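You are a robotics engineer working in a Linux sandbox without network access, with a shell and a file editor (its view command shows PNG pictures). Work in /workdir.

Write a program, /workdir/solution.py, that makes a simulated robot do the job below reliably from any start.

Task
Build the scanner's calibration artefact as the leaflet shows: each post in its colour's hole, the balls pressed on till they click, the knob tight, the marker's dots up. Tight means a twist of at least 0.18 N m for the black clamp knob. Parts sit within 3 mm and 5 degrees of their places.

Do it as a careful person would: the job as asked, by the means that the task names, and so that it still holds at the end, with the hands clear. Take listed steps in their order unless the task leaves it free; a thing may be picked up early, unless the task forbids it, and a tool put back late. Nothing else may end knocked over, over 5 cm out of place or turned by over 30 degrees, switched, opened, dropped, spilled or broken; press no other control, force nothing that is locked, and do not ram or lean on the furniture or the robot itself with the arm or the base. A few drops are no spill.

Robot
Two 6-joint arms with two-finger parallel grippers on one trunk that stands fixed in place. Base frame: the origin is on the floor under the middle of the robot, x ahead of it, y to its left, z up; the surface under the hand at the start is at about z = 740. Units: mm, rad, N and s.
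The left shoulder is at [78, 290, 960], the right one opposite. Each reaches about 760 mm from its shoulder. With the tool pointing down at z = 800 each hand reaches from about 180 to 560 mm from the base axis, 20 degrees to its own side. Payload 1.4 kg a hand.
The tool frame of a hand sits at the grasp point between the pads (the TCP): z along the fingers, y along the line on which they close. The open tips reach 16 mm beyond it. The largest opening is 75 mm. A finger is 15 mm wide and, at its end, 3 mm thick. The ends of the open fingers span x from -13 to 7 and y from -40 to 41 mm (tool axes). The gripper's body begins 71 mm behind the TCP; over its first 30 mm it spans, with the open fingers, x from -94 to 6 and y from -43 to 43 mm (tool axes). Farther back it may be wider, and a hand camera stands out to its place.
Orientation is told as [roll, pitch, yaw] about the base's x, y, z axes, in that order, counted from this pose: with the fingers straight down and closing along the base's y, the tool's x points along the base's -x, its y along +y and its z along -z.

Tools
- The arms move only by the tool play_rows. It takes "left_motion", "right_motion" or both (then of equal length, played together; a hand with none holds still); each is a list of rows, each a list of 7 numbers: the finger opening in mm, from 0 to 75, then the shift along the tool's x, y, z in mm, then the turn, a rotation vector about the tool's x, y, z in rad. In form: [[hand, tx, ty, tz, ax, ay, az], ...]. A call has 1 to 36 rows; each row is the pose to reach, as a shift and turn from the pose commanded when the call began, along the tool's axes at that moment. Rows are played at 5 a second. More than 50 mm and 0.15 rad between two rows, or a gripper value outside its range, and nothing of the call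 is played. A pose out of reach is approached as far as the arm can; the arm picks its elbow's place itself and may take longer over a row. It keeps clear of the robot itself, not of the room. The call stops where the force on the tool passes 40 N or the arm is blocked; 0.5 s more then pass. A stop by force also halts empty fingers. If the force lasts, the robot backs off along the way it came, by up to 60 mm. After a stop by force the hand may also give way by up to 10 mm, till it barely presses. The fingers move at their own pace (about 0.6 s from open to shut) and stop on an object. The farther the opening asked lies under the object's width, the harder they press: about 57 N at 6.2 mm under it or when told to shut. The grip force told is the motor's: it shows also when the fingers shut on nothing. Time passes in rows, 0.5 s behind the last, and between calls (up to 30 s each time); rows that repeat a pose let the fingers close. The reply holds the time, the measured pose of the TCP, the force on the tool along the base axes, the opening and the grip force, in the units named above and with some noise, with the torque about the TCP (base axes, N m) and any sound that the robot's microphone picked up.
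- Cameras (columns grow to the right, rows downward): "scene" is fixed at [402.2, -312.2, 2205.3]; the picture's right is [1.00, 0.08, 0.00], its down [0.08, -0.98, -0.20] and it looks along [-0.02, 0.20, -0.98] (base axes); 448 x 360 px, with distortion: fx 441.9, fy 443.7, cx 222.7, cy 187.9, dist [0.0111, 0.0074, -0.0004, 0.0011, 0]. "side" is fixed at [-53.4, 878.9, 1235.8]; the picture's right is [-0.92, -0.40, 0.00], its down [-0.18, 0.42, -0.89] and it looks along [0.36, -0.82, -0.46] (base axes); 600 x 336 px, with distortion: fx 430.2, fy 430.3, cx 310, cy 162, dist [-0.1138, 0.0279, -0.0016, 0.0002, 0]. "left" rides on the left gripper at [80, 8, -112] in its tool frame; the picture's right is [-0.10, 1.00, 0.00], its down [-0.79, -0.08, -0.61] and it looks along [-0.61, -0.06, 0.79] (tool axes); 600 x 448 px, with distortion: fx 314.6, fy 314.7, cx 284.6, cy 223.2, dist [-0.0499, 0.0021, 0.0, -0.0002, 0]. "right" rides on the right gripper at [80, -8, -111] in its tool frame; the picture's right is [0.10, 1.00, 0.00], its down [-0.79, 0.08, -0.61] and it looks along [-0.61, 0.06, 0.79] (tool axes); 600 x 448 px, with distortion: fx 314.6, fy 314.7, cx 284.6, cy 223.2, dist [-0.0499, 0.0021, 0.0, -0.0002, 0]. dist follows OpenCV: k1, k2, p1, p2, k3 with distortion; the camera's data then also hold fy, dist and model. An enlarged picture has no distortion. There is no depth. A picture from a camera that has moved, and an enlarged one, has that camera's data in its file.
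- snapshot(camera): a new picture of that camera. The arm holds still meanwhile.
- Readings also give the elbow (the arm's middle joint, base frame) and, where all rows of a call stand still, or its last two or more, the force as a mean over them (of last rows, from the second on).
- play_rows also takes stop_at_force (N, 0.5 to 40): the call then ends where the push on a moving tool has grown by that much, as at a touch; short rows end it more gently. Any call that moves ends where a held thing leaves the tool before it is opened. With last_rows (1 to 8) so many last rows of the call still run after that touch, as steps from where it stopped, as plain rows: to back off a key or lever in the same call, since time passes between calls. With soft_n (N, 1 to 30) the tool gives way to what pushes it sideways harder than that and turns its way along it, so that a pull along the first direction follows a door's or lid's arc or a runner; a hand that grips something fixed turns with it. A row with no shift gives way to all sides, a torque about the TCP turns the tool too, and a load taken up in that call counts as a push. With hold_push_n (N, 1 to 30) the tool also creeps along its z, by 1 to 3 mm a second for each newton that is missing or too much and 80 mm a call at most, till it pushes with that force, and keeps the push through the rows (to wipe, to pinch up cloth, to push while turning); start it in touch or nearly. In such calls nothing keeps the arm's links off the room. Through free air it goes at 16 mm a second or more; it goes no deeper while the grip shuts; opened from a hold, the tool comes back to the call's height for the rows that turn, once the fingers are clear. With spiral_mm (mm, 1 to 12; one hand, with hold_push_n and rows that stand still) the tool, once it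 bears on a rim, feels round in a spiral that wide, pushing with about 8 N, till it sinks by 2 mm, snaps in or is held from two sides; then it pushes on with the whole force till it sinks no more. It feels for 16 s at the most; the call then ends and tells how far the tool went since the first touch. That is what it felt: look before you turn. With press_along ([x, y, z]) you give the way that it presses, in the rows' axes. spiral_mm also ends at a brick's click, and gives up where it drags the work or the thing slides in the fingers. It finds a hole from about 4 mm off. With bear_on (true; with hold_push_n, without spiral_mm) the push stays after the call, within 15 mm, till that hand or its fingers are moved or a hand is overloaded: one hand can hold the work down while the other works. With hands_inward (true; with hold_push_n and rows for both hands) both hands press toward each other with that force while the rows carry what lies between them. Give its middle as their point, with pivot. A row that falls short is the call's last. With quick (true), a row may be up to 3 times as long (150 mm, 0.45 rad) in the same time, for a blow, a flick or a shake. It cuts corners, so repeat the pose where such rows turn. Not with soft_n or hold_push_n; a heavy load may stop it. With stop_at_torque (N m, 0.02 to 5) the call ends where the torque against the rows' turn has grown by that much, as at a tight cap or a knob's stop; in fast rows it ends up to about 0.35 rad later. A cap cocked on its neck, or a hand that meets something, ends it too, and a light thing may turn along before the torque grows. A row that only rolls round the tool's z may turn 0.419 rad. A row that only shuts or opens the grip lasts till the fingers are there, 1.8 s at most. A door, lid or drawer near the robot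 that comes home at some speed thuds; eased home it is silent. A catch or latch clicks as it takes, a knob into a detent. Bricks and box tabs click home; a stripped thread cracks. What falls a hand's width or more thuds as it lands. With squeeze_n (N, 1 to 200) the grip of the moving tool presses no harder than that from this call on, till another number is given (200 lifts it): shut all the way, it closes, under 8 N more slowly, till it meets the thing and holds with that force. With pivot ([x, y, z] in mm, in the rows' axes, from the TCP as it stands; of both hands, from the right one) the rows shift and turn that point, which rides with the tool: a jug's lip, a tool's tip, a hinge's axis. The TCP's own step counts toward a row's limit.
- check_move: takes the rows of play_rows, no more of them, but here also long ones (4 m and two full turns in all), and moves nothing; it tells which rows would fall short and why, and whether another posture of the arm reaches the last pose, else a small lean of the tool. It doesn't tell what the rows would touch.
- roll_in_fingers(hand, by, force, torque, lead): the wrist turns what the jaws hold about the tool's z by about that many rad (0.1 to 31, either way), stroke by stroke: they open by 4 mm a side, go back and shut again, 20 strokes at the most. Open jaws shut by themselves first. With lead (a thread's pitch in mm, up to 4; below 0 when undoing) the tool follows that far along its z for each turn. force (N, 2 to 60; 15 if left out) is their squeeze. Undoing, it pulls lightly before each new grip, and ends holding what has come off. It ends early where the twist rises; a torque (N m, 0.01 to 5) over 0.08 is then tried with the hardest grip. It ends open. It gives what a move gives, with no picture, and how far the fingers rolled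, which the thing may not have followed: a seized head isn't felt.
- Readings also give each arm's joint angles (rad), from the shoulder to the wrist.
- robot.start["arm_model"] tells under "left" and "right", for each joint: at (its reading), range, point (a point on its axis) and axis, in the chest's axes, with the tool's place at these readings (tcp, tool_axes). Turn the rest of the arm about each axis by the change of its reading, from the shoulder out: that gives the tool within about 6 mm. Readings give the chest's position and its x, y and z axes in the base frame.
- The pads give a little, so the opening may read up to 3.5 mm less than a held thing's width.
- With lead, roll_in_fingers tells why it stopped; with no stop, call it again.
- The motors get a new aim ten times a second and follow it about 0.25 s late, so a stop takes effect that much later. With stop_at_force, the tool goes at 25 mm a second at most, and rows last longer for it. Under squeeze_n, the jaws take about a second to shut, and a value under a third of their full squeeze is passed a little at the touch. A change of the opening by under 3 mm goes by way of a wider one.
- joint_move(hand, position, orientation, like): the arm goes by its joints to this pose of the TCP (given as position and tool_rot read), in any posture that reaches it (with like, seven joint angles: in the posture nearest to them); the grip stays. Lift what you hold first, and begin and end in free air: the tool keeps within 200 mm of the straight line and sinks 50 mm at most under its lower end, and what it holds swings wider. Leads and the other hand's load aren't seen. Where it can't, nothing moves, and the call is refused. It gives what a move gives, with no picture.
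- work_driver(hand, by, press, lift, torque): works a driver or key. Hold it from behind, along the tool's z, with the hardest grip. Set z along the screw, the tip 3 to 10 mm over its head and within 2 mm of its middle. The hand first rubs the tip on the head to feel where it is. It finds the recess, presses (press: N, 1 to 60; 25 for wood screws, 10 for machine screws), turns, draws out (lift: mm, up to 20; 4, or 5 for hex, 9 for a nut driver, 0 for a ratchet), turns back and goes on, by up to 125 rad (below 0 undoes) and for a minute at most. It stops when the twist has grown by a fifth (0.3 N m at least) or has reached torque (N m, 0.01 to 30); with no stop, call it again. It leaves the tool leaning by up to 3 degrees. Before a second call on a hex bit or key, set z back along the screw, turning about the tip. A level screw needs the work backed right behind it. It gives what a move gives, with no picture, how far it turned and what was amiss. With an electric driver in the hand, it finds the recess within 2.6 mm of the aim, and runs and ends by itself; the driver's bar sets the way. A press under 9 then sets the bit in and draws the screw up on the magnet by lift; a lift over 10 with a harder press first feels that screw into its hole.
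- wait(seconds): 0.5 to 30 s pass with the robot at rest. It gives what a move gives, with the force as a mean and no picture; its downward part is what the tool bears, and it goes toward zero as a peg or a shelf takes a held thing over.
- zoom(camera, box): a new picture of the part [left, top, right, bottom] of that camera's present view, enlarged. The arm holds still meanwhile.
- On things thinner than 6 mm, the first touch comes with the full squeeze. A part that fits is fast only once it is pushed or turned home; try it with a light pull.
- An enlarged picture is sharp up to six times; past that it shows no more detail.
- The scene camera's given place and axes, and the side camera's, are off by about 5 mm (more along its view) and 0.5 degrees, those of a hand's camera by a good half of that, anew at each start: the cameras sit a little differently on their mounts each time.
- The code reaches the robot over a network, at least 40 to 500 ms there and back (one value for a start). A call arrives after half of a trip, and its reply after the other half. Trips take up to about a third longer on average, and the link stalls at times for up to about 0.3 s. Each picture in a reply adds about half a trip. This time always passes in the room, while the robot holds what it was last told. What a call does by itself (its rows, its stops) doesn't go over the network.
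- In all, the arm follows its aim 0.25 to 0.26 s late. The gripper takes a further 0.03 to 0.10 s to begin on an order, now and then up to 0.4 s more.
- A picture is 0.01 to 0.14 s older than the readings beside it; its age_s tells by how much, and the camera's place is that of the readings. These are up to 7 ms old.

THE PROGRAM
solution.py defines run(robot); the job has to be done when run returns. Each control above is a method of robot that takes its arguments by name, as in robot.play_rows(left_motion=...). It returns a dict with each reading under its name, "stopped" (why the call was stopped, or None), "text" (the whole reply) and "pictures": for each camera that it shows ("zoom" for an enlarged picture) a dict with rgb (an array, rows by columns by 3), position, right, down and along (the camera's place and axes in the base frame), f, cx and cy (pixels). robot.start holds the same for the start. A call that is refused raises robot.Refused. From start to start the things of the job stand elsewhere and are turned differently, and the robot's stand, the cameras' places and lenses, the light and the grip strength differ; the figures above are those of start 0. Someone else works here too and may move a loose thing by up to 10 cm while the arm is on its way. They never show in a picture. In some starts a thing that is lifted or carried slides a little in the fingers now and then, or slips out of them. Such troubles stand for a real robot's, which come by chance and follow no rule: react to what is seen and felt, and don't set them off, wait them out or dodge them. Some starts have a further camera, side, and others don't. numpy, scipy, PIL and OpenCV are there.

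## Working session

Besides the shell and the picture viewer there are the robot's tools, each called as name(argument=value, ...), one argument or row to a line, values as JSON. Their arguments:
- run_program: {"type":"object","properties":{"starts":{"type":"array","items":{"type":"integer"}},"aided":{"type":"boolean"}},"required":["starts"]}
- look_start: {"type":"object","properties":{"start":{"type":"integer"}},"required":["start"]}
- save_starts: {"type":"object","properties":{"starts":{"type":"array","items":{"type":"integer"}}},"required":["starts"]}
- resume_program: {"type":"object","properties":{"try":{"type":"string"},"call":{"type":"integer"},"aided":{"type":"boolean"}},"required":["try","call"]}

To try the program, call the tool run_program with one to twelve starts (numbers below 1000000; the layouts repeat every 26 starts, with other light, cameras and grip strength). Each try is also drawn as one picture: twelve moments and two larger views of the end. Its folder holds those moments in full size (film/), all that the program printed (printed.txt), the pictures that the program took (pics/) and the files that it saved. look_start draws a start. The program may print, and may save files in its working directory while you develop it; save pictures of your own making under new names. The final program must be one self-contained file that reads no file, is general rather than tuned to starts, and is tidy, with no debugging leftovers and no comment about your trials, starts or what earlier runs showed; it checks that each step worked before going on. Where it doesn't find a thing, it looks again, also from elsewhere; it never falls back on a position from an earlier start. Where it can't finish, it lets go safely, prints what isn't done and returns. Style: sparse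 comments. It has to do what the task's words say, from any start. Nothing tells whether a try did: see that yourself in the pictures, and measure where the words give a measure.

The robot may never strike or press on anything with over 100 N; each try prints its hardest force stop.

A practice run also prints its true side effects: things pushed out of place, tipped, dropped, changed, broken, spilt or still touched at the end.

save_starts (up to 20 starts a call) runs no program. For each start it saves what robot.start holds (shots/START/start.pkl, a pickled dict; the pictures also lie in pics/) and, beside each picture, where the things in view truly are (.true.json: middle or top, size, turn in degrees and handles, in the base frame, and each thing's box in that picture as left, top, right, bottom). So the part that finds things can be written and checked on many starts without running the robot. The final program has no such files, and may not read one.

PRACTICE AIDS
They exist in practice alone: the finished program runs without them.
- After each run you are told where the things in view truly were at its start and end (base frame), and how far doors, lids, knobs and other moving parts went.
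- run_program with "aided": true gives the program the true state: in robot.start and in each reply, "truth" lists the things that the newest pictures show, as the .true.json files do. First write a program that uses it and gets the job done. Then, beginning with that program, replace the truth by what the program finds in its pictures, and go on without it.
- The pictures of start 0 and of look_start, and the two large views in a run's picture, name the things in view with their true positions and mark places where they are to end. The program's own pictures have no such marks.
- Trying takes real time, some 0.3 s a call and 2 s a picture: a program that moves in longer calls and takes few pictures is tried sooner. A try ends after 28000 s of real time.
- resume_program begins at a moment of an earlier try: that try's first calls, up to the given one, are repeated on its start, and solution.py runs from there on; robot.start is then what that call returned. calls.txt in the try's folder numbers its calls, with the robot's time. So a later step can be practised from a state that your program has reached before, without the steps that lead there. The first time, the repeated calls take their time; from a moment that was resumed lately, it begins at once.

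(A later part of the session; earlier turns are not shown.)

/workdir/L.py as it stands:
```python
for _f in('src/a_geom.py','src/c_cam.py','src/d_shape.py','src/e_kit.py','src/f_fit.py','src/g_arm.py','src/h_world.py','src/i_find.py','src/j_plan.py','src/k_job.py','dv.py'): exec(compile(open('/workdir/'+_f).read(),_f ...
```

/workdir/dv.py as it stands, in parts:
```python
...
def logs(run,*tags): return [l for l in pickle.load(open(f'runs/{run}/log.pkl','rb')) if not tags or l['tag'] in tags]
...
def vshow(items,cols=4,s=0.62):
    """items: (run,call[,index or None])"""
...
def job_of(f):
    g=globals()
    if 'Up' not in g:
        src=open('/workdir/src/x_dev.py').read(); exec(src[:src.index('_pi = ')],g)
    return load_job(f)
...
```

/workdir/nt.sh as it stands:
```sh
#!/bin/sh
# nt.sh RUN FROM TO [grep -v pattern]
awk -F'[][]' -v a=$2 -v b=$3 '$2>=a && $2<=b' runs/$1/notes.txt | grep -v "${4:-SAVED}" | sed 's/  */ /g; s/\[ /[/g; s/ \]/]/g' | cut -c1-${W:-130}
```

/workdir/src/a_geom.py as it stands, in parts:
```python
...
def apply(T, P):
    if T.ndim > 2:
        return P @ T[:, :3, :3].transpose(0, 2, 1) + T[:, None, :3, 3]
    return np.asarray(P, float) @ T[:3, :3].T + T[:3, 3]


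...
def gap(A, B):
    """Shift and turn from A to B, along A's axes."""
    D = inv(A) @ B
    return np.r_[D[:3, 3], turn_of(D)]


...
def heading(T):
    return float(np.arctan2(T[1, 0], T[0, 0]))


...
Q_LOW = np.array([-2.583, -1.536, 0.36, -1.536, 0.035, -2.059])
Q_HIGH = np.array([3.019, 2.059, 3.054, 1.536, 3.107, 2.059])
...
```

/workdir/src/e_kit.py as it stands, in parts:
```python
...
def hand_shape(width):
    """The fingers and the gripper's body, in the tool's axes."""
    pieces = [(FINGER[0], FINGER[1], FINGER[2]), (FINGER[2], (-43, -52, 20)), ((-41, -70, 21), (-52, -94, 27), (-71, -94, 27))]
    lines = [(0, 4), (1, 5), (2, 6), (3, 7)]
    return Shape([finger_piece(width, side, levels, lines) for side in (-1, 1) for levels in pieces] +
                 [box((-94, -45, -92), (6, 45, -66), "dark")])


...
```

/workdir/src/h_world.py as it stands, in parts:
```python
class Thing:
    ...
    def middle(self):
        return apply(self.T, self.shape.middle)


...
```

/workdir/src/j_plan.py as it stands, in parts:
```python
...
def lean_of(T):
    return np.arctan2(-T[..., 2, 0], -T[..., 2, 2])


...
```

```bash
cd /workdir; cat > /tmp/a.py <<'E'
exec(open('L.py').read())
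for l in logs('033_start87','rel'):
    if l['what']=='seated' and l['call']<300:
        tips=apply(l['tool'],hand_shape(54).skin)
        print(l['call'],l['truth'],gap(l['goal'],l['T'])[:3],'lowest finger',(tips[:,2].min()-l['T'][2,3]).round(1),'lean',np.degrees(lean_of(l['tool'])).round())
vshow([('033_start87',101,None),('033_start87',102,None),('033_start87',129,None),('033_start87',161,None)],2,1)
E
python3 /tmp/a.py; W=170 ./nt.sh 033_start80 0 700 "CREPT\|found\|SAVED\|level\|calibrate\| held \| base \| aim \|stroke" | head -150
```

```text
102 [([583.0, -6.0, 772.0], 83.0, 1)] [ 0.5  -0.71  3.7 ] lowest finger -1.4 lean 47.0
130 [([583.0, -6.0, 770.0], 84.0, 1)] [ 1.25 -0.74  2.06] lowest finger -1.5 lean 47.0
161 [([583.0, -6.0, 770.0], 85.0, 2)] [ 1.2  -0.68  2.37] lowest finger -1.6 lean 46.0
186 [([583.0, -10.0, 816.0], 83.0, 1)] [-4.26 -0.1  48.09] lowest finger -2.7 lean 48.0
218 [([583.0, -6.0, 770.0], 85.0, 1)] [ 1.4  -0.58  2.21] lowest finger -1.6 lean 46.0
237 [([585.0, -9.0, 816.0], 83.0, 0)] [-2.84 -2.7  48.11] lowest finger -2.1 lean 46.0
259 [([582.0, -3.0, 816.0], 84.0, 1)] [ 3.12  1.32 47.99] lowest finger -2.2 lean 47.0
286 [([583.0, -6.0, 770.0], 85.0, 1)] [ 1.67 -0.63  2.39] lowest finger -1.8 lean 46.0
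[14] SYNC MOVED [-0.1 0.09 -0.59 -0.08 -0.19 0.18]
[25] offsets [-0.33 -0.07 -0.71 -7.85 -0.04 3.95] [-43.62 0.7 1.14]
[39] offsets [-0.35 0.46 -0.33 -1.01 -0.4 -1.12] [-9.84 -7.31 3.41]
[39] STEP 0 grey block 4.70 min
[39] plan grey block 1.00 3.13 left True (array([311., 244., 755.]), 23)
[42] SYNC MOVED [0.09 0.07 -0.72 0.04 -0.17 0.25]
[45] sight grey block 0.55 [-0.2 4.62 -0.38] [1.96 -0.27 -0.07]
[50] sight grey block 0.55 [0.92 -1.67 -2.77] [-0.14 -0.03 0.06]
[50] around [2.48 3.25 -1.09 -0.36 0.42 0.11] 232
[52] shut 53.40 [1.36 0.98 0.41 0.03 0.38 0.09]
[66] pecked [0.38 -0.93 0.06]
[68] sink 2.98 50.98 1
[70] sink -0.46 47.54 1
[72] sink -0.80 47.20 2
[74] IN PLACE? [-2. 0.91 47.89 0.22 -1.19 -0.53] False
[74] bias [-1.2 0.6 0.]
[74] touch -0.13 0.50 0.00
[101] reply play_rows stopped in row 8 (left hand): the arm was blocked; the commanded pose is now the measured one
[102] SYNC MOVED [-0.02 -0.2 1.17 -0.35 -0.07 -0.01]
[105] TROUBLE Trouble('the grey block is far from its place') [([553.0, 40.0, 869.0], 179.0, 13)] 
[115] reply play_rows stopped in row 7 (left hand): the force on the tool passed its limit at 40 N (the readings are from after the stop); the commanded pose is now the m
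[115] put down [485. 30. 763.68] 1.00 False 5.38
[119] plan grey block 1.00 3.98 left True (array([481., 26., 770.]), 36)
[121] sight grey block 0.73 [-0.87 -1.25 2.14] [-3.15 -5.14 -0.31]
[121] plan grey block 1.00 4.35 left True (array([480., 25., 772.]), 42)
[123] sight grey block 0.73 [0.08 -0.28 -0.01] [-0.04 0.01 -0.07]
[127] sight grey block 0.59 [-0.05 -2.75 1.5] [-0.02 -0.24 0.02]
[127] around [2.8 2.35 -0.6 0.05 0.11 -0.1] 232
[129] shut 53.60 [1.18 0.73 0.22 0.72 -0.25 -0.08]
[157] pecked [2.6 -1.96 9.52]
[159] sink 9.60 57.60 1
[161] sink 8.94 56.94 2
[163] IN PLACE? [-3.06 -2.52 53.86 -1.31 0.69 0.91] False
[163] touch 5.85 0.33 0.00
[179] pecked [-0.61 -0.85 -4.52]
[181] sink -4.61 43.39 1
[183] sink -4.42 43.58 2
[185] IN PLACE? [-5.87 15.54 69.75 1.96 -1.85 2.73] False
[185] touch 21.28 0.32 0.00
[202] SYNC MOVED [-0.1 0.06 -0.58 0.04 -0.38 0.24]
[204] ADRIFT [0.15 0.73 -0.92 -2.3 0.96 0.67]
[220] pecked [0. 1.86 -11.91]
[221] sink -31.00 17.00 0
[222] sink -48.95 -0.95 0
[223] pressed 5
[226] IN PLACE? [-0.17 0.48 -0.03 -0.17 -0.15 -0.31] True
[230] sight grey block 0.64 [0.27 1.01 -0.93] [0.16 0.36 -0.19]
[231] PLACED 0.64 [0.06 0.28 0.24 -0.06 -0.05 -0.62]
[231] STEP 1 orange block 12.00 min
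[231] plan orange block 1.00 3.89 left True (array([234., 372., 749.]), 22)
[233] sight orange block 0.82 [-4.56 8.05 1.13] [1.12 -3.19 -0.65]
[233] plan orange block 1.00 6.03 left True (array([229., 379., 749.]), 23)
[235] sight orange block 0.82 [-1.13 0.11 0.5] [-0.01 0.13 -0.09]
[239] sight orange block 0.76 [2. 1.75 -1.74] [0.17 -0.3 0.09]
[239] around [-0.15 3.05 0.5 -0.44 -0.17 0.55] 275
[241] shut 43.70 [-0.2 -2.28 0.32 0.32 -0.1 0.19]
[244] ADRIFT [0.13 -1.02 2.1 -2.15 -0.25 -0.59]
[301] pecked [-4.21 3.44 1.44]
[303] sink 4.13 40.13 1
[305] sink -7.13 28.87 1
[308] sink 4.24 40.24 2
[324] SYNC MOVED [-0.13 0.14 -0.67 0.07 -0.25 0.31]
[348] pecked [0.63 -0.24 -1.06]
[350] sink -13.95 22.05 0
[351] sink -27.79 8.21 0
[353] sink -36.50 -0.50 0
[354] pressed 5
[357] IN PLACE? [0.03 0.56 0.76 -0.17 1.17 -0.09] True
[361] sight orange block 0.85 [1.15 -0.59 -1.11] [0.13 -1.02 -0.61]
[362] PLACED 0.85 [0.45 0.42 0.23 0.04 -0.3 -0.63]
[362] STEP 2 green block 17.00 min
[362] plan green block 1.00 3.42 left True (array([284., -115., 746.]), 30)
[364] sight green block 0.77 [-5.87 -4.4 -0.15] [-0.24 -0.59 -0.33]
[368] sight green block 0.69 [-0.38 -1.7 1.42] [-0.43 0.11 0.16]
[368] around [-0.7 -0.75 -1.88 -0.11 0.3 0.31] 281
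[371] shut 33.40 [0.88 0.24 0.3 -0.12 0.43 0.3]
[385] pecked [-0.02 0.34 -6.92]
[386] sink -23.32 0.68 0
[387] pressed 5
[390] IN PLACE? [-0.61 0.25 0.66 -0.72 -0.6 -0.24] True
[394] sight green block 0.82 [-0.73 -0.63 -1.46] [-0.46 -1.01 -0.11]
[395] PLACED 0.82 [0.21 0.09 -0.01 0.03 0.78 -0.]
[395] STEP 3 knob 18.00 min
[395] plan knob 1.00 3.66 left True (array([567., 300., 754.]), 24)
[397] sight knob 0.42 [-0.55 6.45 -3.48] [0.4 0.25 -0.01]
[401] sight knob 0.42 [0.99 -1.04 2.33] [-0.11 0.61 0.11]
[401] around [2.56 0.17 2.09 0.18 -0.77 0.32] 227
[403] shut 24.70 [0.45 0.04 -0.27 0.24 -1.04 0.33]
[423] pecked [-0.26 0.64 -1.01]
[425] sink -6.48 5.52 0
[426] pressed 4
[429] IN PLACE? [-0.29 -0.43 5.99 -0.4 1.16 -0.] False
[432] turning left [30. -78. 36.]
[435] sight knob 0.49 [2.21 3.22 1.73] [-0.58 -0.12 1.01]
[436] PLACED 0.49 [-1.13 -0.45 6.3 -0.61 0.34 -0.]
[445] sight knob 0.46 [-3.6 1.9 0.01] [-0.23 0.66 0.02]
[446] PLACED 0.46 [-1.71 -0.26 6.14 -0.04 0.41 0.]
[457] sight knob 0.49 [-2.02 -0.24 0.05] [-0.35 0.44 0.02]
[458] PLACED 0.49 [-1.53 -0.25 5.74 -0.23 0.19 -0.]
[468] sight knob 0.49 [-1.43 0.05 -0.35] [-0.44 0.25 0.04]
[469] PLACED 0.49 [-0.54 -0.07 5.48 -0.38 0.57 -0.]
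[480] sight knob 0.45 [-0.79 -0.53 -0.43] [-0.28 0.42 0.03]
[481] PLACED 0.45 [-0.22 0.02 5.07 -0.26 0.58 0.]
[491] sight knob 0.46 [-0.1 -0.16 -0.06] [-0.18 0.43 0.03]
[492] PLACED 0.46 [-0.33 0.01 4.77 -0.14 0.68 0.]
[505] sight knob 0.47 [-0.05 -0.33 -0.06] [0.07 0.55 0.03]
[506] PLACED 0.47 [-1.43 -0.08 4.48 0.21 0.27 0.]
[517] sight knob 0.48 [-1.4 0.69 -0.39] [-0.17 0.6 0.02]
[518] PLACED 0.48 [-1.43 -0.17 4.11 -0.02 0.32 0.]
[529] sight knob 0.43 [-1.88 -0.36 -0.1] [-0.02 0.55 -0.01]
[530] PLACED 0.43 [-1.53 -0.12 3.87 0.11 0.3 0.]
[541] sight knob 0.46 [-1.48 -0.11 -0.34] [-0.24 0.56 -0.04]
[542] PLACED 0.46 [-1.49 -0.18 3.52 -0.08 0.29 0.]
[553] sight knob 0.46 [-1.07 -0.03 -0.33] [-0.32 0.45 0.02]
[554] PLACED 0.46 [-1.43 -0.18 3.24 -0.16 0.16 -0.]
[564] sight knob 0.44 [-1.57 -0.67 -0.26] [0.07 0.66 -0.04]
[565] PLACED 0.44 [-1.27 -0.02 2.87 0.24 0.43 0.]
[576] sight knob 0.46 [-1.36 0.17 -0.25] [-0.29 0.55 0.06]
[577] PLACED 0.46 [-1.34 -0.2 2.55 -0.15 0.33 0.]
[588] sight knob 0.46 [-0.25 -0.86 0.03] [-0.18 0.52 0.03]
[589] PLACED 0.46 [-1.32 -0.16 2.39 -0. 0.27 0.]
[598] sight knob 0.46 [-2.09 0.37 -0.43] [0.03 0.6 0.01]
[599] PLACED 0.46 [-1.35 -0.08 2.05 0.17 0.33 0.]
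[610] sight knob 0.45 [-1.23 0.79 -0.11] [-0.33 0.46 0.04]
[611] PLACED 0.45 [-1.3 -0.07 1.66 -0.19 0.24 -0.]
[624] sight knob 0.42 [-1.4 -1.29 -0.44] [-0. 0.43 0.01]
[625] PLACED 0.42 [-0.39 0.22 1.39 0.1 0.45 0.]
[635] sight knob 0.40 [0.14 0.48 -0.21] [-0.03 0.38 0.]
[636] PLACED 0.40 [0.09 0.34 1.02 0.04 0.55 0.]
[646] sight knob 0.39 [-0.47 0.55 -0.22] [0.05 0.54 0.02]
[647] PLACED 0.39 [-0.59 0.05 0.88 0.16 0.52 0.]
[657] sight knob 0.44 [-0.98 0.26 -0.38] [-0.05 0.6 0.01]
[658] PLACED 0.44 [-0.66 -0.11 0.7 0.02 0.79 0.]
[668] sight knob 0.46 [-0.37 -1.1 -0.27] [-0.15 0.45 0.]
[669] PLACED 0.46 [-0.49 -0.06 0.42 -0.09 0.67 0.]
[677] sight knob 0.46 [0.22 1.45 -0.23] [0.12 0.41 0.01]
[678] PLACED 0.46 [0.07 0.39 0.09 0.16 0.61 0.]
[688] sight knob 0.43 [-2.04 -2.89 -1.24] [-0.44 0.64 -0.]
[689] PLACED 0.43 [-0.14 -0.2 0.05 -0.32 0.64 -0.]
[689] STEP 4 marker 27.80 min
[689] plan marker 1.00 3.68 right True (array([293., -382., 760.]), 23)
[692] SYNC MOVED [0.05 0.14 -0.63 0.17 0.24 0.16]
[693] ADRIFT [0.9 0.04 0.43 0.42 0.44 0.3]
[696] sight marker 0.60 [-5.53 0.13 -1.23] [-0.29 0.13 0.37]
[696] dots 153.10213 229.77222 True
[700] sight marker 0.56 [-0.46 -0.15 0.86] [-0.3 0.13 -0.24]
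[700] around [1.27 1.44 2.27 -0.55 -0.24 0.03] 480
```

View /workdir/v/a.png

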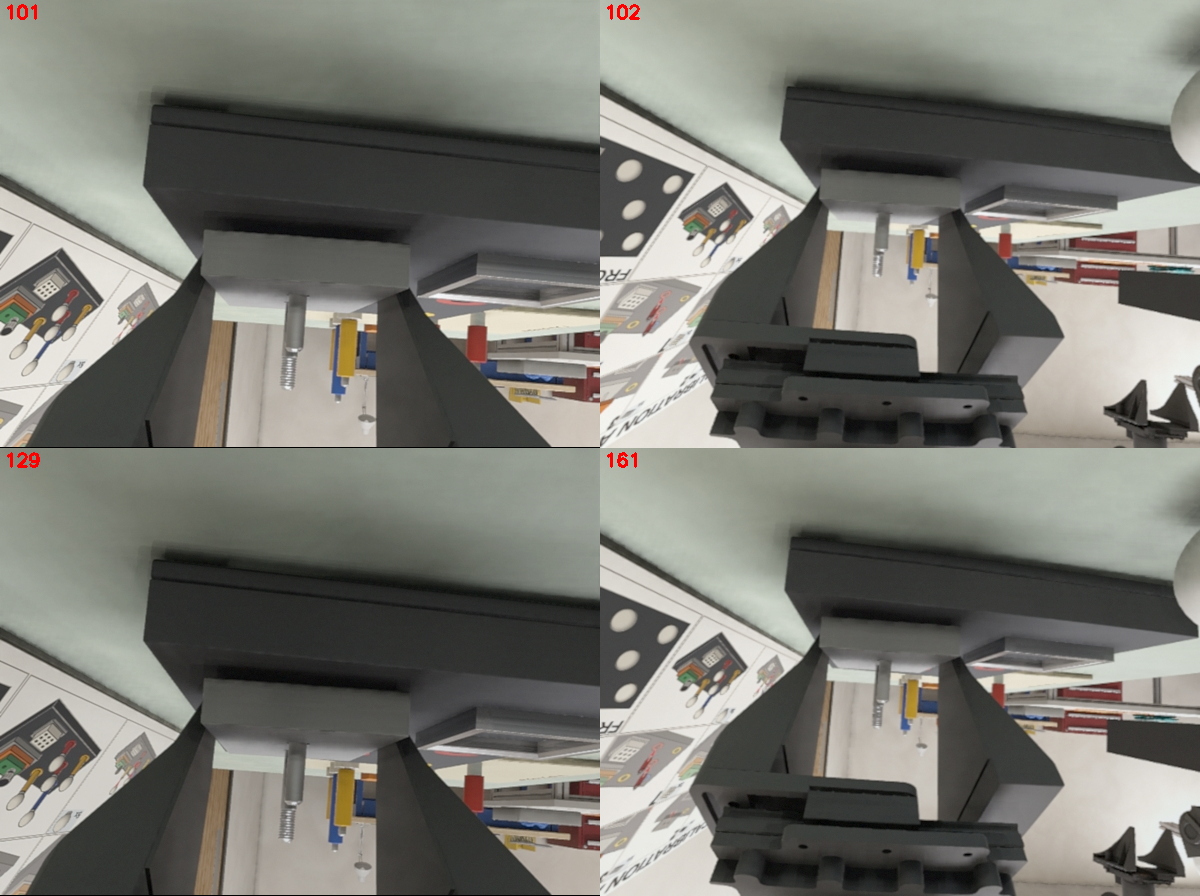

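```bash
cd /workdir; W=170 ./nt.sh 033_start80 52 350 "found\|SAVED\|level\|calibrate\|sight" | head -190
```

```text
[52] shut 53.40 [1.36 0.98 0.41 0.03 0.38 0.09]
[54] held 0.47 [-0.11 0.08 -0.3 -0.07 -0.11 -0.04]
[57] CREPT [-0.21 0.34 -0.73]
[57] held 0.48 [0.22 0.04 0.04 0.28 0.28 0.03]
[58] base 0.79 [7.96 -0.62 1.9 -0.01 0.1 0.3]
[58] aim [4.27 1.7 -20.03] [0. 2.34 0. -1.88 1.06 -0.16] 1.29
[62] held 0.45 [-0.35 0.01 0.01 -0.05 -0.28 0.06]
[63] base 0.78 [8.42 -0.11 1.37 -0.16 0.17 0.36]
[63] aim [-2.59 1.54 -16.19] [0. 1.72 0. -0.24 -0.02 -0.24] 1.67
[66] pecked [0.38 -0.93 0.06]
[68] sink 2.98 50.98 1
[70] sink -0.46 47.54 1
[72] sink -0.80 47.20 2
[73] held 0.49 [-0.06 -0.06 0.07 -0.16 -0.07 -0.09]
[74] base 0.80 [8.51 -0.09 0.61 -0.03 0.01 0.39]
[74] IN PLACE? [-2. 0.91 47.89 0.22 -1.19 -0.53] False
[74] bias [-1.2 0.6 0.]
[74] touch -0.13 0.50 0.00
[76] held 0.47 [0.04 0.04 0.02 0.22 0.07 0.]
[77] base 0.79 [8.51 0.32 -0.62 -0.05 0.06 0.43]
[77] aim [3.16 -1.57 -1.68] [0. 0.27 0. -0.9 0.17 0.53] 1.85
[82] held 0.47 [0.03 -0. -0.12 -0.09 0.03 0.06]
[83] base 0.49 [5.96 -0.82 8.48 -0. -0.13 0.13]
[83] aim [-8.01 3. -16.49] [0. 1.58 0. 1.13 -0.26 0.14] 0.80
[87] CREPT [4.32 -2.44 7.54]
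[87] held 0.48 [0.12 -0. -0.05 -0.05 -0.04 -0.]
[88] base 0.66 [11.03 -4.64 2.91 0.29 0.33 -0.23]
[88] aim [-1.82 -0.92 -29.37] [0. 3.17 0. -1.21 -0.51 0.] 2.19
[92] held 0.49 [-0.08 -0.02 0. -0.03 0.03 -0.01]
[93] base 0.78 [10.81 -3.22 4.75 0.09 -0.1 0.28]
[93] aim [6.67 -0.84 -30.58] [0. 3.51 0. -3.04 0.72 -0.06] 3.47
[99] held 0.50 [-0.08 0.04 0.1 0. 0.01 0.05]
[100] base 0.79 [19.41 -9.43 10.55 -0.02 -0.46 0.16]
[100] aim [15.5 -8.26 -13.34] [0. 1.94 0. -4.97 -0.04 -0.03] 7.46
[101] reply play_rows stopped in row 8 (left hand): the arm was blocked; the commanded pose is now the measured one
[102] SYNC MOVED [-0.02 -0.2 1.17 -0.35 -0.07 -0.01]
[104] CREPT [-0.93 0.9 -2.15]
[104] held 0.44 [0.07 0. 0.01 0.03 -0.11 0.02]
[105] CREPT [1.08 -0.55 2.13]
[105] base 0.43 [-9.49 2.75 -4.81 0.61 -1.44 0.65]
[105] aim [-17.32 6.61 -62.26] [0. 5.62 0. 2.36 -0.45 0.96] 4.58
[105] TROUBLE Trouble('the grey block is far from its place') [([553.0, 40.0, 869.0], 179.0, 13)] 
[110] CREPT [0.16 -0.27 0.97]
[110] held 0.56 [0.13 0.03 0.12 0.03 0.3 -0.11]
[115] reply play_rows stopped in row 7 (left hand): the force on the tool passed its limit at 40 N (the readings are from after the stop); the commanded pose is now the m
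[115] put down [485. 30. 763.68] 1.00 False 5.38
[119] plan grey block 1.00 3.98 left True (array([481., 26., 770.]), 36)
[121] plan grey block 1.00 4.35 left True (array([480., 25., 772.]), 42)
[127] around [2.8 2.35 -0.6 0.05 0.11 -0.1] 232
[129] shut 53.60 [1.18 0.73 0.22 0.72 -0.25 -0.08]
[131] held 0.56 [0.88 0.27 -0.4 0.69 0.32 0.3]
[134] held 0.45 [-1.11 -0.11 -0.02 -0.08 -0.22 -0.1]
[135] base 0.47 [-3.87 4.48 -9.8 -1.23 -0.46 0.09]
[135] aim [-0.08 5.61 -27.4] [0. 2.96 0. -1.13 1.45 -0.41] 2.88
[142] held 0.43 [-0.01 0. -0.01 0.02 0.01 0.04]
[143] base 0.46 [-2.44 1.74 -10.31 -0.94 -0.25 0.26]
[143] aim [-8.1 3.71 -23.27] [0. 2.12 0. 0.97 -0.09 0.32] 0.73
[149] held 0.45 [0.02 -0.01 0.01 0.01 -0.02 -0.03]
[150] base 0.46 [-2.71 1.11 -8.12 -1.03 -0.34 0.22]
[150] aim [-5.62 2.24 -20.27] [0. 1.95 0. 0.38 -0.07 0.54] 1.01
[153] held 0.44 [-0.22 0.01 0.05 0.01 0.05 0.07]
[154] base 0.45 [-3.64 1.01 -8.44 -1.08 -0.33 0.13]
[154] aim [-4.09 0.78 -12.5] [0. 1.2 0. 0.25 -0.37 0.11] 1.22
[157] pecked [2.6 -1.96 9.52]
[159] sink 9.60 57.60 1
[161] sink 8.94 56.94 2
[162] held 0.33 [-5.4 0.23 0.25 0.54 0.71 1.11]
[163] base 0.35 [-2.64 2.08 -5.32 -0.07 -0.13 -0.4]
[163] IN PLACE? [-3.06 -2.52 53.86 -1.31 0.69 0.91] False
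[163] touch 5.85 0.33 0.00
[165] held 0.34 [-1.36 0.24 0.35 0.58 0.01 0.14]
[166] base 0.35 [-2.98 2.41 -6.01 0.13 -0.1 -0.49]
[166] aim [4.31 2.97 -11.18] [0. 1.42 0. -1.73 0.86 -2.1] 0.59
[169] held 0.27 [0.05 0.09 0.04 -0.01 0.04 -0.02]
[170] base 0.46 [-3.42 -1.55 -8.73 -1.2 -0.24 0.39]
[170] aim [-4.06 -1.12 -18.28] [0. 1.85 0. -0.18 -0.52 1.33] 0.99
[176] held 0.32 [0.96 0. 0.04 0.03 0.32 -0.06]
[177] base 0.44 [-3.86 -0.02 -7.7 -1.03 -0.2 -0.06]
[177] aim [-3.92 1.84 -12.76] [0. 1.22 0. 0.26 -0.21 -0.43] 1.28
[179] pecked [-0.61 -0.85 -4.52]
[181] sink -4.61 43.39 1
[183] sink -4.42 43.58 2
[184] held 0.40 [4.83 -0.3 -0.35 -0.18 0.8 -0.92]
[185] base 0.34 [-0.56 -15.56 -28.97 -2.23 3.36 -3.89]
[185] IN PLACE? [-5.87 15.54 69.75 1.96 -1.85 2.73] False
[185] touch 21.28 0.32 0.00
[187] held 0.42 [0.16 -0.07 -0.04 -0.15 0.02 -0.21]
[188] base 0.30 [-8.87 4.22 -23.04 -2.03 5.8 1.21]
[188] TROUBLE Lost('the base is not where it was') [([564.0, 42.0, 810.0], 177.0, 2)] 
[202] SYNC MOVED [-0.1 0.06 -0.58 0.04 -0.38 0.24]
[204] ADRIFT [0.15 0.73 -0.92 -2.3 0.96 0.67]
[207] held 0.36 [-3.25 -0.05 -2.89 -0.45 1.74 0.49]
[208] base 0.70 [2.7 1.12 0.63 -0.2 0.24 0.15]
[208] aim [6.76 1.06 -14.47] [0. 2.14 0. -2.74 1.04 -1.14] 0.31
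[212] held 0.49 [5.43 -0.26 -0.35 -0.22 1.11 -0.99]
[213] base 0.75 [2.84 1.21 1.16 -0.31 0.21 0.34]
[213] aim [-8.71 2.94 -19.34] [0. 1.72 0. 1.45 -0.11 1.6] 2.70
[215] held 0.46 [-0.02 -0.05 -0.09 -0.01 0.12 -0.06]
[216] base 0.68 [1.71 1.11 -0.6 -0.13 0.28 0.14]
[216] aim [-4.51 1.69 -19.4] [0. 2.04 0. 0.08 -0.13 0.46] 0.70
[218] held 0.50 [-0. -0.02 0.1 0.01 -0.13 0.03]
[219] base 0.61 [2.09 1.07 0.66 -0.15 0.02 0.15]
[219] aim [-2.2 0.35 -10.32] [0. 1.12 0. -0.1 -0.14 0.43] 0.69
[220] pecked [0. 1.86 -11.91]
[221] sink -31.00 17.00 0
[222] sink -48.95 -0.95 0
[223] pressed 5
[225] held 0.53 [-1.19 0.15 0.1 -0.23 -0.54 0.1]
[226] base 0.58 [3.06 0.45 -0.09 -0.18 -0.25 0.29]
[226] IN PLACE? [-0.17 0.48 -0.03 -0.17 -0.15 -0.31] True
[231] base 0.63 [2.17 1.74 -0.95 -0.14 0.02 0.37]
[231] PLACED 0.64 [0.06 0.28 0.24 -0.06 -0.05 -0.62]
[231] STEP 1 orange block 12.00 min
[231] plan orange block 1.00 3.89 left True (array([234., 372., 749.]), 22)
[233] CREPT [0.01 1.32 -0.11]
[233] plan orange block 1.00 6.03 left True (array([229., 379., 749.]), 23)
[235] CREPT [0.26 0.99 -0.19]
[239] CREPT [-0.23 1.36 -0.28]
[239] around [-0.15 3.05 0.5 -0.44 -0.17 0.55] 275
[241] shut 43.70 [-0.2 -2.28 0.32 0.32 -0.1 0.19]
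[243] CREPT [-0.06 1.28 0.13]
[243] held 0.73 [-0.84 -0.27 0.02 -3.2 0.15 -1.76]
[244] ADRIFT [0.13 -1.02 2.1 -2.15 -0.25 -0.59]
[246] CREPT [1.2 -0.6 1.63]
[246] held 0.73 [0.09 -0.07 -0.08 -0.21 0.11 -0.04]
[247] base 0.45 [14.27 -3.96 2.63 -0.35 0.09 0.01]
[247] aim [8.06 -5.4 -22.59] [0. 2.7 0. -3.56 -0.52 -0.93] 2.39
[249] held 0.68 [-0.23 -0.06 0.18 -0.08 -0.14 -0.05]
[250] base 0.46 [10.7 -5.57 6.31 -0.16 -0.23 0.24]
[250] aim [13.62 -6.06 -11.69] [0. 1.61 0. -4.13 0.51 0.4] 4.60
[260] CREPT [-2.47 1.67 -4.47]
[260] held 0.72 [-0.02 0.07 0.02 0.03 0.28 0.12]
[261] base 0.46 [-0.86 -1.69 -5.32 0.6 -0.46 0.12]
[261] aim [-4.62 0.05 -41.35] [0. 4.3 0. -0.88 -0.49 0.73] 5.01
[268] CREPT [1.2 -0.31 1.53]
[268] held 0.72 [0.11 -0.05 0.06 0.05 -1.03 -0.05]
[269] base 0.66 [6.54 -4.9 7.57 -0.22 -0.14 -0.29]
[269] aim [19.77 -10.52 -0.1] [0. 0.45 0. -5.27 0.05 -0.34] 6.94
[280] CREPT [-0.78 0.42 -1.41]
[280] held 0.72 [0.11 0.08 -0.09 0.15 0.08 0.05]
[281] base 0.72 [-0.74 0.28 6.45 -0.12 0.01 -0.32]
[281] aim [-11.54 8.07 -25.6] [0. 2.28 0. 2.01 0.22 -0.85] 5.61
[292] CREPT [0.47 -0.01 0.64]
[292] held 0.66 [-1.1 0.1 0.92 1.48 5.56 1.11]
[293] base 0.38 [15.31 -15.54 5.86 -1.53 -4.34 -1.75]
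[293] aim [-15.33 1.13 28.27] [0. -3.65 0. 5.79 -2.63 -2.] 1.94
[301] pecked [-4.21 3.44 1.44]
[303] sink 4.13 40.13 1
[305] sink -7.13 28.87 1
[308] sink 4.24 40.24 2
[309] CREPT [-2.41 1.76 -4.27]
[309] held 0.68 [0.11 0.14 0.06 0.5 1.53 0.24]
[310] CREPT [0.64 -0.41 1.23]
[310] base 0.24 [1.04 5.48 -4.66 0.26 0.25 0.96]
[310] TROUBLE Lost('the base is not where it was') [([521.0, 49.0, 822.0], 176.0, 3)] 
[324] SYNC MOVED [-0.13 0.14 -0.67 0.07 -0.25 0.31]
[328] held 0.72 [0.4 -0.01 -0.88 0.41 -1.69 -0.08]
[329] base 0.71 [2.85 1.73 0.02 -0.12 0.12 -0.14]
[329] aim [-0.06 3.73 -25.71] [0. 2.93 0. -1.18 0.84 -0.67] 2.53
[333] held 0.73 [0.05 -0.02 0.03 0.04 0.21 -0.01]
[334] base 0.74 [3.39 -0.67 0. -0.12 -0.04 -0.09]
[334] aim [-7.75 1.25 -32.88] [0. 3.4 0. 0.13 -0.78 0.09] 0.95
[339] held 0.74 [0.17 0.03 -0.08 -0.02 -0.17 0.02]
[340] base 0.69 [2.15 -1.83 -0.18 -0.26 0.03 -0.32]
[340] aim [-4.7 0.52 -18.67] [0. 1.95 0. -0.01 -0.54 0.07] 0.92
[343] held 0.73 [-0.02 -0.02 -0.02 0.05 -0.06 -0.04]
[344] base 0.69 [3.52 -0.7 -0.39 -0.1 -0.04 -0.11]
[344] aim [-2.48 2.5 -14.23] [0. 1.51 0. -0.06 0.36 0.12] 0.84
[348] pecked [0.63 -0.24 -1.06]
[350] sink -13.95 22.05 0
```

```bash
cd /workdir; cat > /tmp/a.py <<'E'
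exec(open('L.py').read())
for l in logs('033_start80','q'):
    if 55<=l['call']<=115 or 244<=l['call']<=262:
        print(l['call'],np.degrees(l['q']).round(1),np.array(l['force']),np.array(l['torque']))
print(np.degrees(Q_LOW),np.degrees(Q_HIGH))
job=job_of('033_start80/cal'); print([(t.kind,t.middle.round(),np.degrees(heading(t.T)).round()) for t in job.fixed]); print(job.fixed[0].T)
vshow([('033_start80',c) for c in (63,83,88,100,105,135,247,250,293)],3,0.75)
E
python3 /tmp/a.py
```

```text
55 [ 28.1  60.7   0.   40.7  61.6 101.2  21.7] [ 2.4 -2.2  1.6] [0.05 0.03 0.1 ]
56 [ 28.4  61.9   0.   41.9  61.5 100.4  20.9] [ 3.3 -2.3 -1.2] [0.03 0.   0.01]
59 [ 28.4  62.9   0.   41.2  62.  100.4  20.9] [ 1.7 -0.7 -0.9] [0.   0.04 0.  ]
60 [ 28.3  63.    0.   41.1  60.6 101.5  21. ] [ 1.8 -1.  -0.5] [0.09 0.06 0.02]
61 [ 28.3  63.1   0.   41.   60.2 101.4  21. ] [ 1.5 -1.4 -1.4] [0.04 0.02 0.  ]
64 [ 28.2  63.6   0.   39.9  60.6 101.4  21. ] [ 0.2 -0.5 -0.7] [0.04 0.03 0.01]
65 [ 28.2  63.9   0.   39.4  61.3 101.4  21. ] [ 0.  -0.4 -0.9] [-0.02 -0.01  0.01]
66 [ 28.3  66.2   0.   37.9  62.2 101.5  20.9] [-0.4 -1.1  2.2] [-0.02 -0.03  0.03]
67 [ 28.4  66.    0.   38.3  62.1 101.4  20.8] [-3.5  3.1  3. ] [-0.05 -0.09  0.02]
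68 [ 28.4  65.4   0.   39.   61.3 101.4  20.8] [ 3.6 -2.1 -0.5] [0.02 0.03 0.  ]
69 [ 28.3  65.5   0.   39.1  61.6 101.3  20.5] [-3.2  1.6  3. ] [ 0.   -0.06  0.04]
70 [ 28.3  65.2   0.   40.1  61.  101.2  20.6] [ 1.9 -1.9 -0.3] [0.04 0.01 0.01]
71 [ 28.2  65.1   0.   40.2  61.2 101.1  20.3] [-2.7  1.   4.7] [-0.06 -0.09 -0.03]
72 [ 28.2  64.5   0.   41.5  60.3 101.1  20.3] [ 4.  -2.9  0.6] [ 0.05 -0.02 -0.01]
75 [ 28.2  64.2   0.   41.8  60.  101.1  20.3] [ 6.8 -4.4 -1.2] [0.04 0.08 0.04]
78 [27.8 68.2  0.  32.1 65.6 99.9 20.8] [11.8 -5.7 -2.1] [ 0.    0.04 -0.03]
79 [27.9 66.9  0.  30.9 67.  99.9 20.8] [-3.3  2.  -3.3] [ 0.04  0.07 -0.04]
80 [27.9 66.7  0.  31.9 67.3 99.9 20.8] [ 8.7 -4.9 -1.2] [0.07 0.17 0.  ]
81 [27.5 65.7  0.  33.7 64.6 99.9 20.8] [-5.3  2.5 -2.8] [0.   0.04 0.  ]
84 [27.5 64.9  0.  35.3 65.4 99.3 20.8] [-6.7  2.7 -2.7] [-0.02  0.04 -0.01]
85 [27.5 64.3  0.  35.7 64.8 99.7 20.8] [-3.   1.4 -2.3] [-0.01  0.03  0.  ]
86 [27.4 65.4  0.  33.8 65.8 99.7 20.8] [-2.6  0.8 -2.9] [-0.05  0.03  0.02]
89 [ 27.8  70.3   0.   25.4  70.2 100.2  20.8] [10.9 -5.1 -2. ] [ 0.04  0.15 -0.01]
90 [ 28.4  66.8   0.   30.8  67.7 100.7  20.8] [-10.5   5.6  -3.3] [-0.02 -0.02  0.03]
91 [ 28.4  66.7   0.   29.4  67.1 100.6  20.8] [ 0.2  0.7 -1.4] [ 0.   -0.06  0.01]
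94 [ 28.3  70.2   0.   27.6  68.4 100.6  20.8] [ 8.5 -4.7 -1.7] [0.05 0.09 0.01]
95 [ 28.4  71.4   0.   25.2  66.2 101.3  20.8] [ 7.2 -4.6 -2.1] [-0.03 -0.01  0.  ]
96 [ 28.3  72.7   0.   23.   68.8 101.3  20.8] [ 9.1 -5.1 -1.3] [0.09 0.13 0.01]
97 [ 28.3  71.2   0.   25.3  65.5 101.3  20.8] [-5.1  3.6 -3. ] [-0.05 -0.02  0.02]
98 [ 28.3  71.4   0.   23.2  68.  101.3  20.8] [ 4.7 -2.5 -0.9] [0.02 0.06 0.01]
101 [ 28.3  67.6   0.   28.6  60.8 101.2  20.9] [-18.8   8.2  15.5] [-0.59 -0.85 -0.05]
102 [ 28.3  67.4   0.   29.8  60.5 101.2  20.9] [-8.1  3.9 -4.9] [-0.02 -0.03  0.04]
103 [ 28.2  64.6   0.   31.6  57.9 101.2  20.9] [-9.6  5.9 -3.2] [-0.04 -0.01  0.03]
106 [ 28.2  62.7   0.   34.2  56.2 101.1  21. ] [-8.3  4.5 -4.2] [-0.05 -0.08  0.03]
107 [ 28.2  59.3   0.   29.6  63.4 101.1  20.9] [-4.1  2.4 -3.6] [-0.02 -0.01 -0.03]
108 [30.  49.1  0.  64.2 47.1 90.7 -2.9] [-9.2  5.9 -2.9] [ 0.02 -0.09  0.07]
109 [30.6 53.5  0.  68.3 41.3 89.9 -3.8] [-6.4  2.8 -1.9] [ 0.02 -0.02  0.05]
111 [30.5 53.4  0.  68.5 41.3 89.9 -3.7] [-2.1  0.4 -1.6] [ 0.01 -0.04 -0.01]
112 [30.6 53.4  0.  68.8 40.9 89.9 -3.7] [-3.   2.8 -3.1] [ 0.   -0.03 -0.03]
113 [30.6 53.5  0.  67.9 41.7 89.9 -3.6] [ 0.2  0.6 -2.5] [0.07 0.04 0.  ]
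114 [30.5 53.5  0.  67.8 41.7 89.9 -3.6] [-2.8  1.5 -1.8] [ 0.02 -0.01  0.02]
115 [30.9 55.7  0.  68.7 40.3 89.4 -3.5] [-4.9  2.6 -1.7] [-0.06 -0.07 -0.04]
244 [ 29.1  65.1   0.   34.6  67.1 105.   23.1] [ 8.4 -4.4  0.4] [0.09 0.09 0.06]
245 [ 29.1  65.4   0.   34.6  67.1 105.   23.1] [ 3.2 -2.4 -1.3] [0.03 0.02 0.02]
248 [ 29.1  69.5   0.   27.9  68.9 104.   22. ] [ 8.1 -5.2 -1.2] [ 0.01  0.07 -0.05]
251 [ 29.1  70.6   0.   28.2  65.5 104.4  22. ] [-3.5  2.4 -2.4] [-0.08 -0.04 -0.02]
252 [ 29.1  68.5   0.   30.9  63.5 104.9  22. ] [-10.8   7.6  -1.9] [ 0.    0.02 -0.01]
253 [ 29.2  65.9   0.   34.1  62.1 104.9  22. ] [-11.6   6.6  -1. ] [ 0.    0.05 -0.01]
254 [ 29.2  65.8   0.   33.1  62.5 105.3  22. ] [-3.   3.1 -1.2] [-0.01  0.05 -0.03]
255 [ 29.1  65.2   0.   33.8  61.3 105.3  22. ] [ 0.2 -0.5 -1.5] [ 0.01 -0.01  0.01]
256 [ 29.1  64.7   0.   35.5  61.3 105.2  22. ] [-5.   2.9 -2.6] [0.01 0.04 0.  ]
257 [ 29.1  64.3   0.   35.4  60.6 105.2  22. ] [-1.2  1.  -0.8] [ 0.01  0.04 -0.02]
258 [ 29.1  64.7   0.   34.7  60.9 104.6  22. ] [ 1.3 -1.8  0. ] [ 0.01  0.03 -0.01]
259 [ 29.1  64.2   0.   34.8  60.3 104.6  22. ] [ 3.4 -1.9  0.9] [0.   0.02 0.03]
262 [ 29.6  70.9   0.   27.4  68.4 105.5  22.7] [ 8.5 -6.4 -0.8] [0.01 0.09 0.  ]
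[-147.99  -88.01   20.63  -88.01    2.01 -117.97] [172.98 117.97 174.98  88.01 178.02 117.97]
[('leaflet', array([623.,  97., 740.]), np.float64(1.0)), ('beige tray', array([394., 301., 747.]), np.float64(0.0)), ('blue tray', array([ 395., -312.,  748.]), np.float64(0.0))]
[[  1.    -0.02  -0.01 623.2 ]
 [  0.02   1.     0.    97.44]
 [  0.01  -0.01   1.   740.  ]
 [  0.     0.     0.     1.  ]]
```

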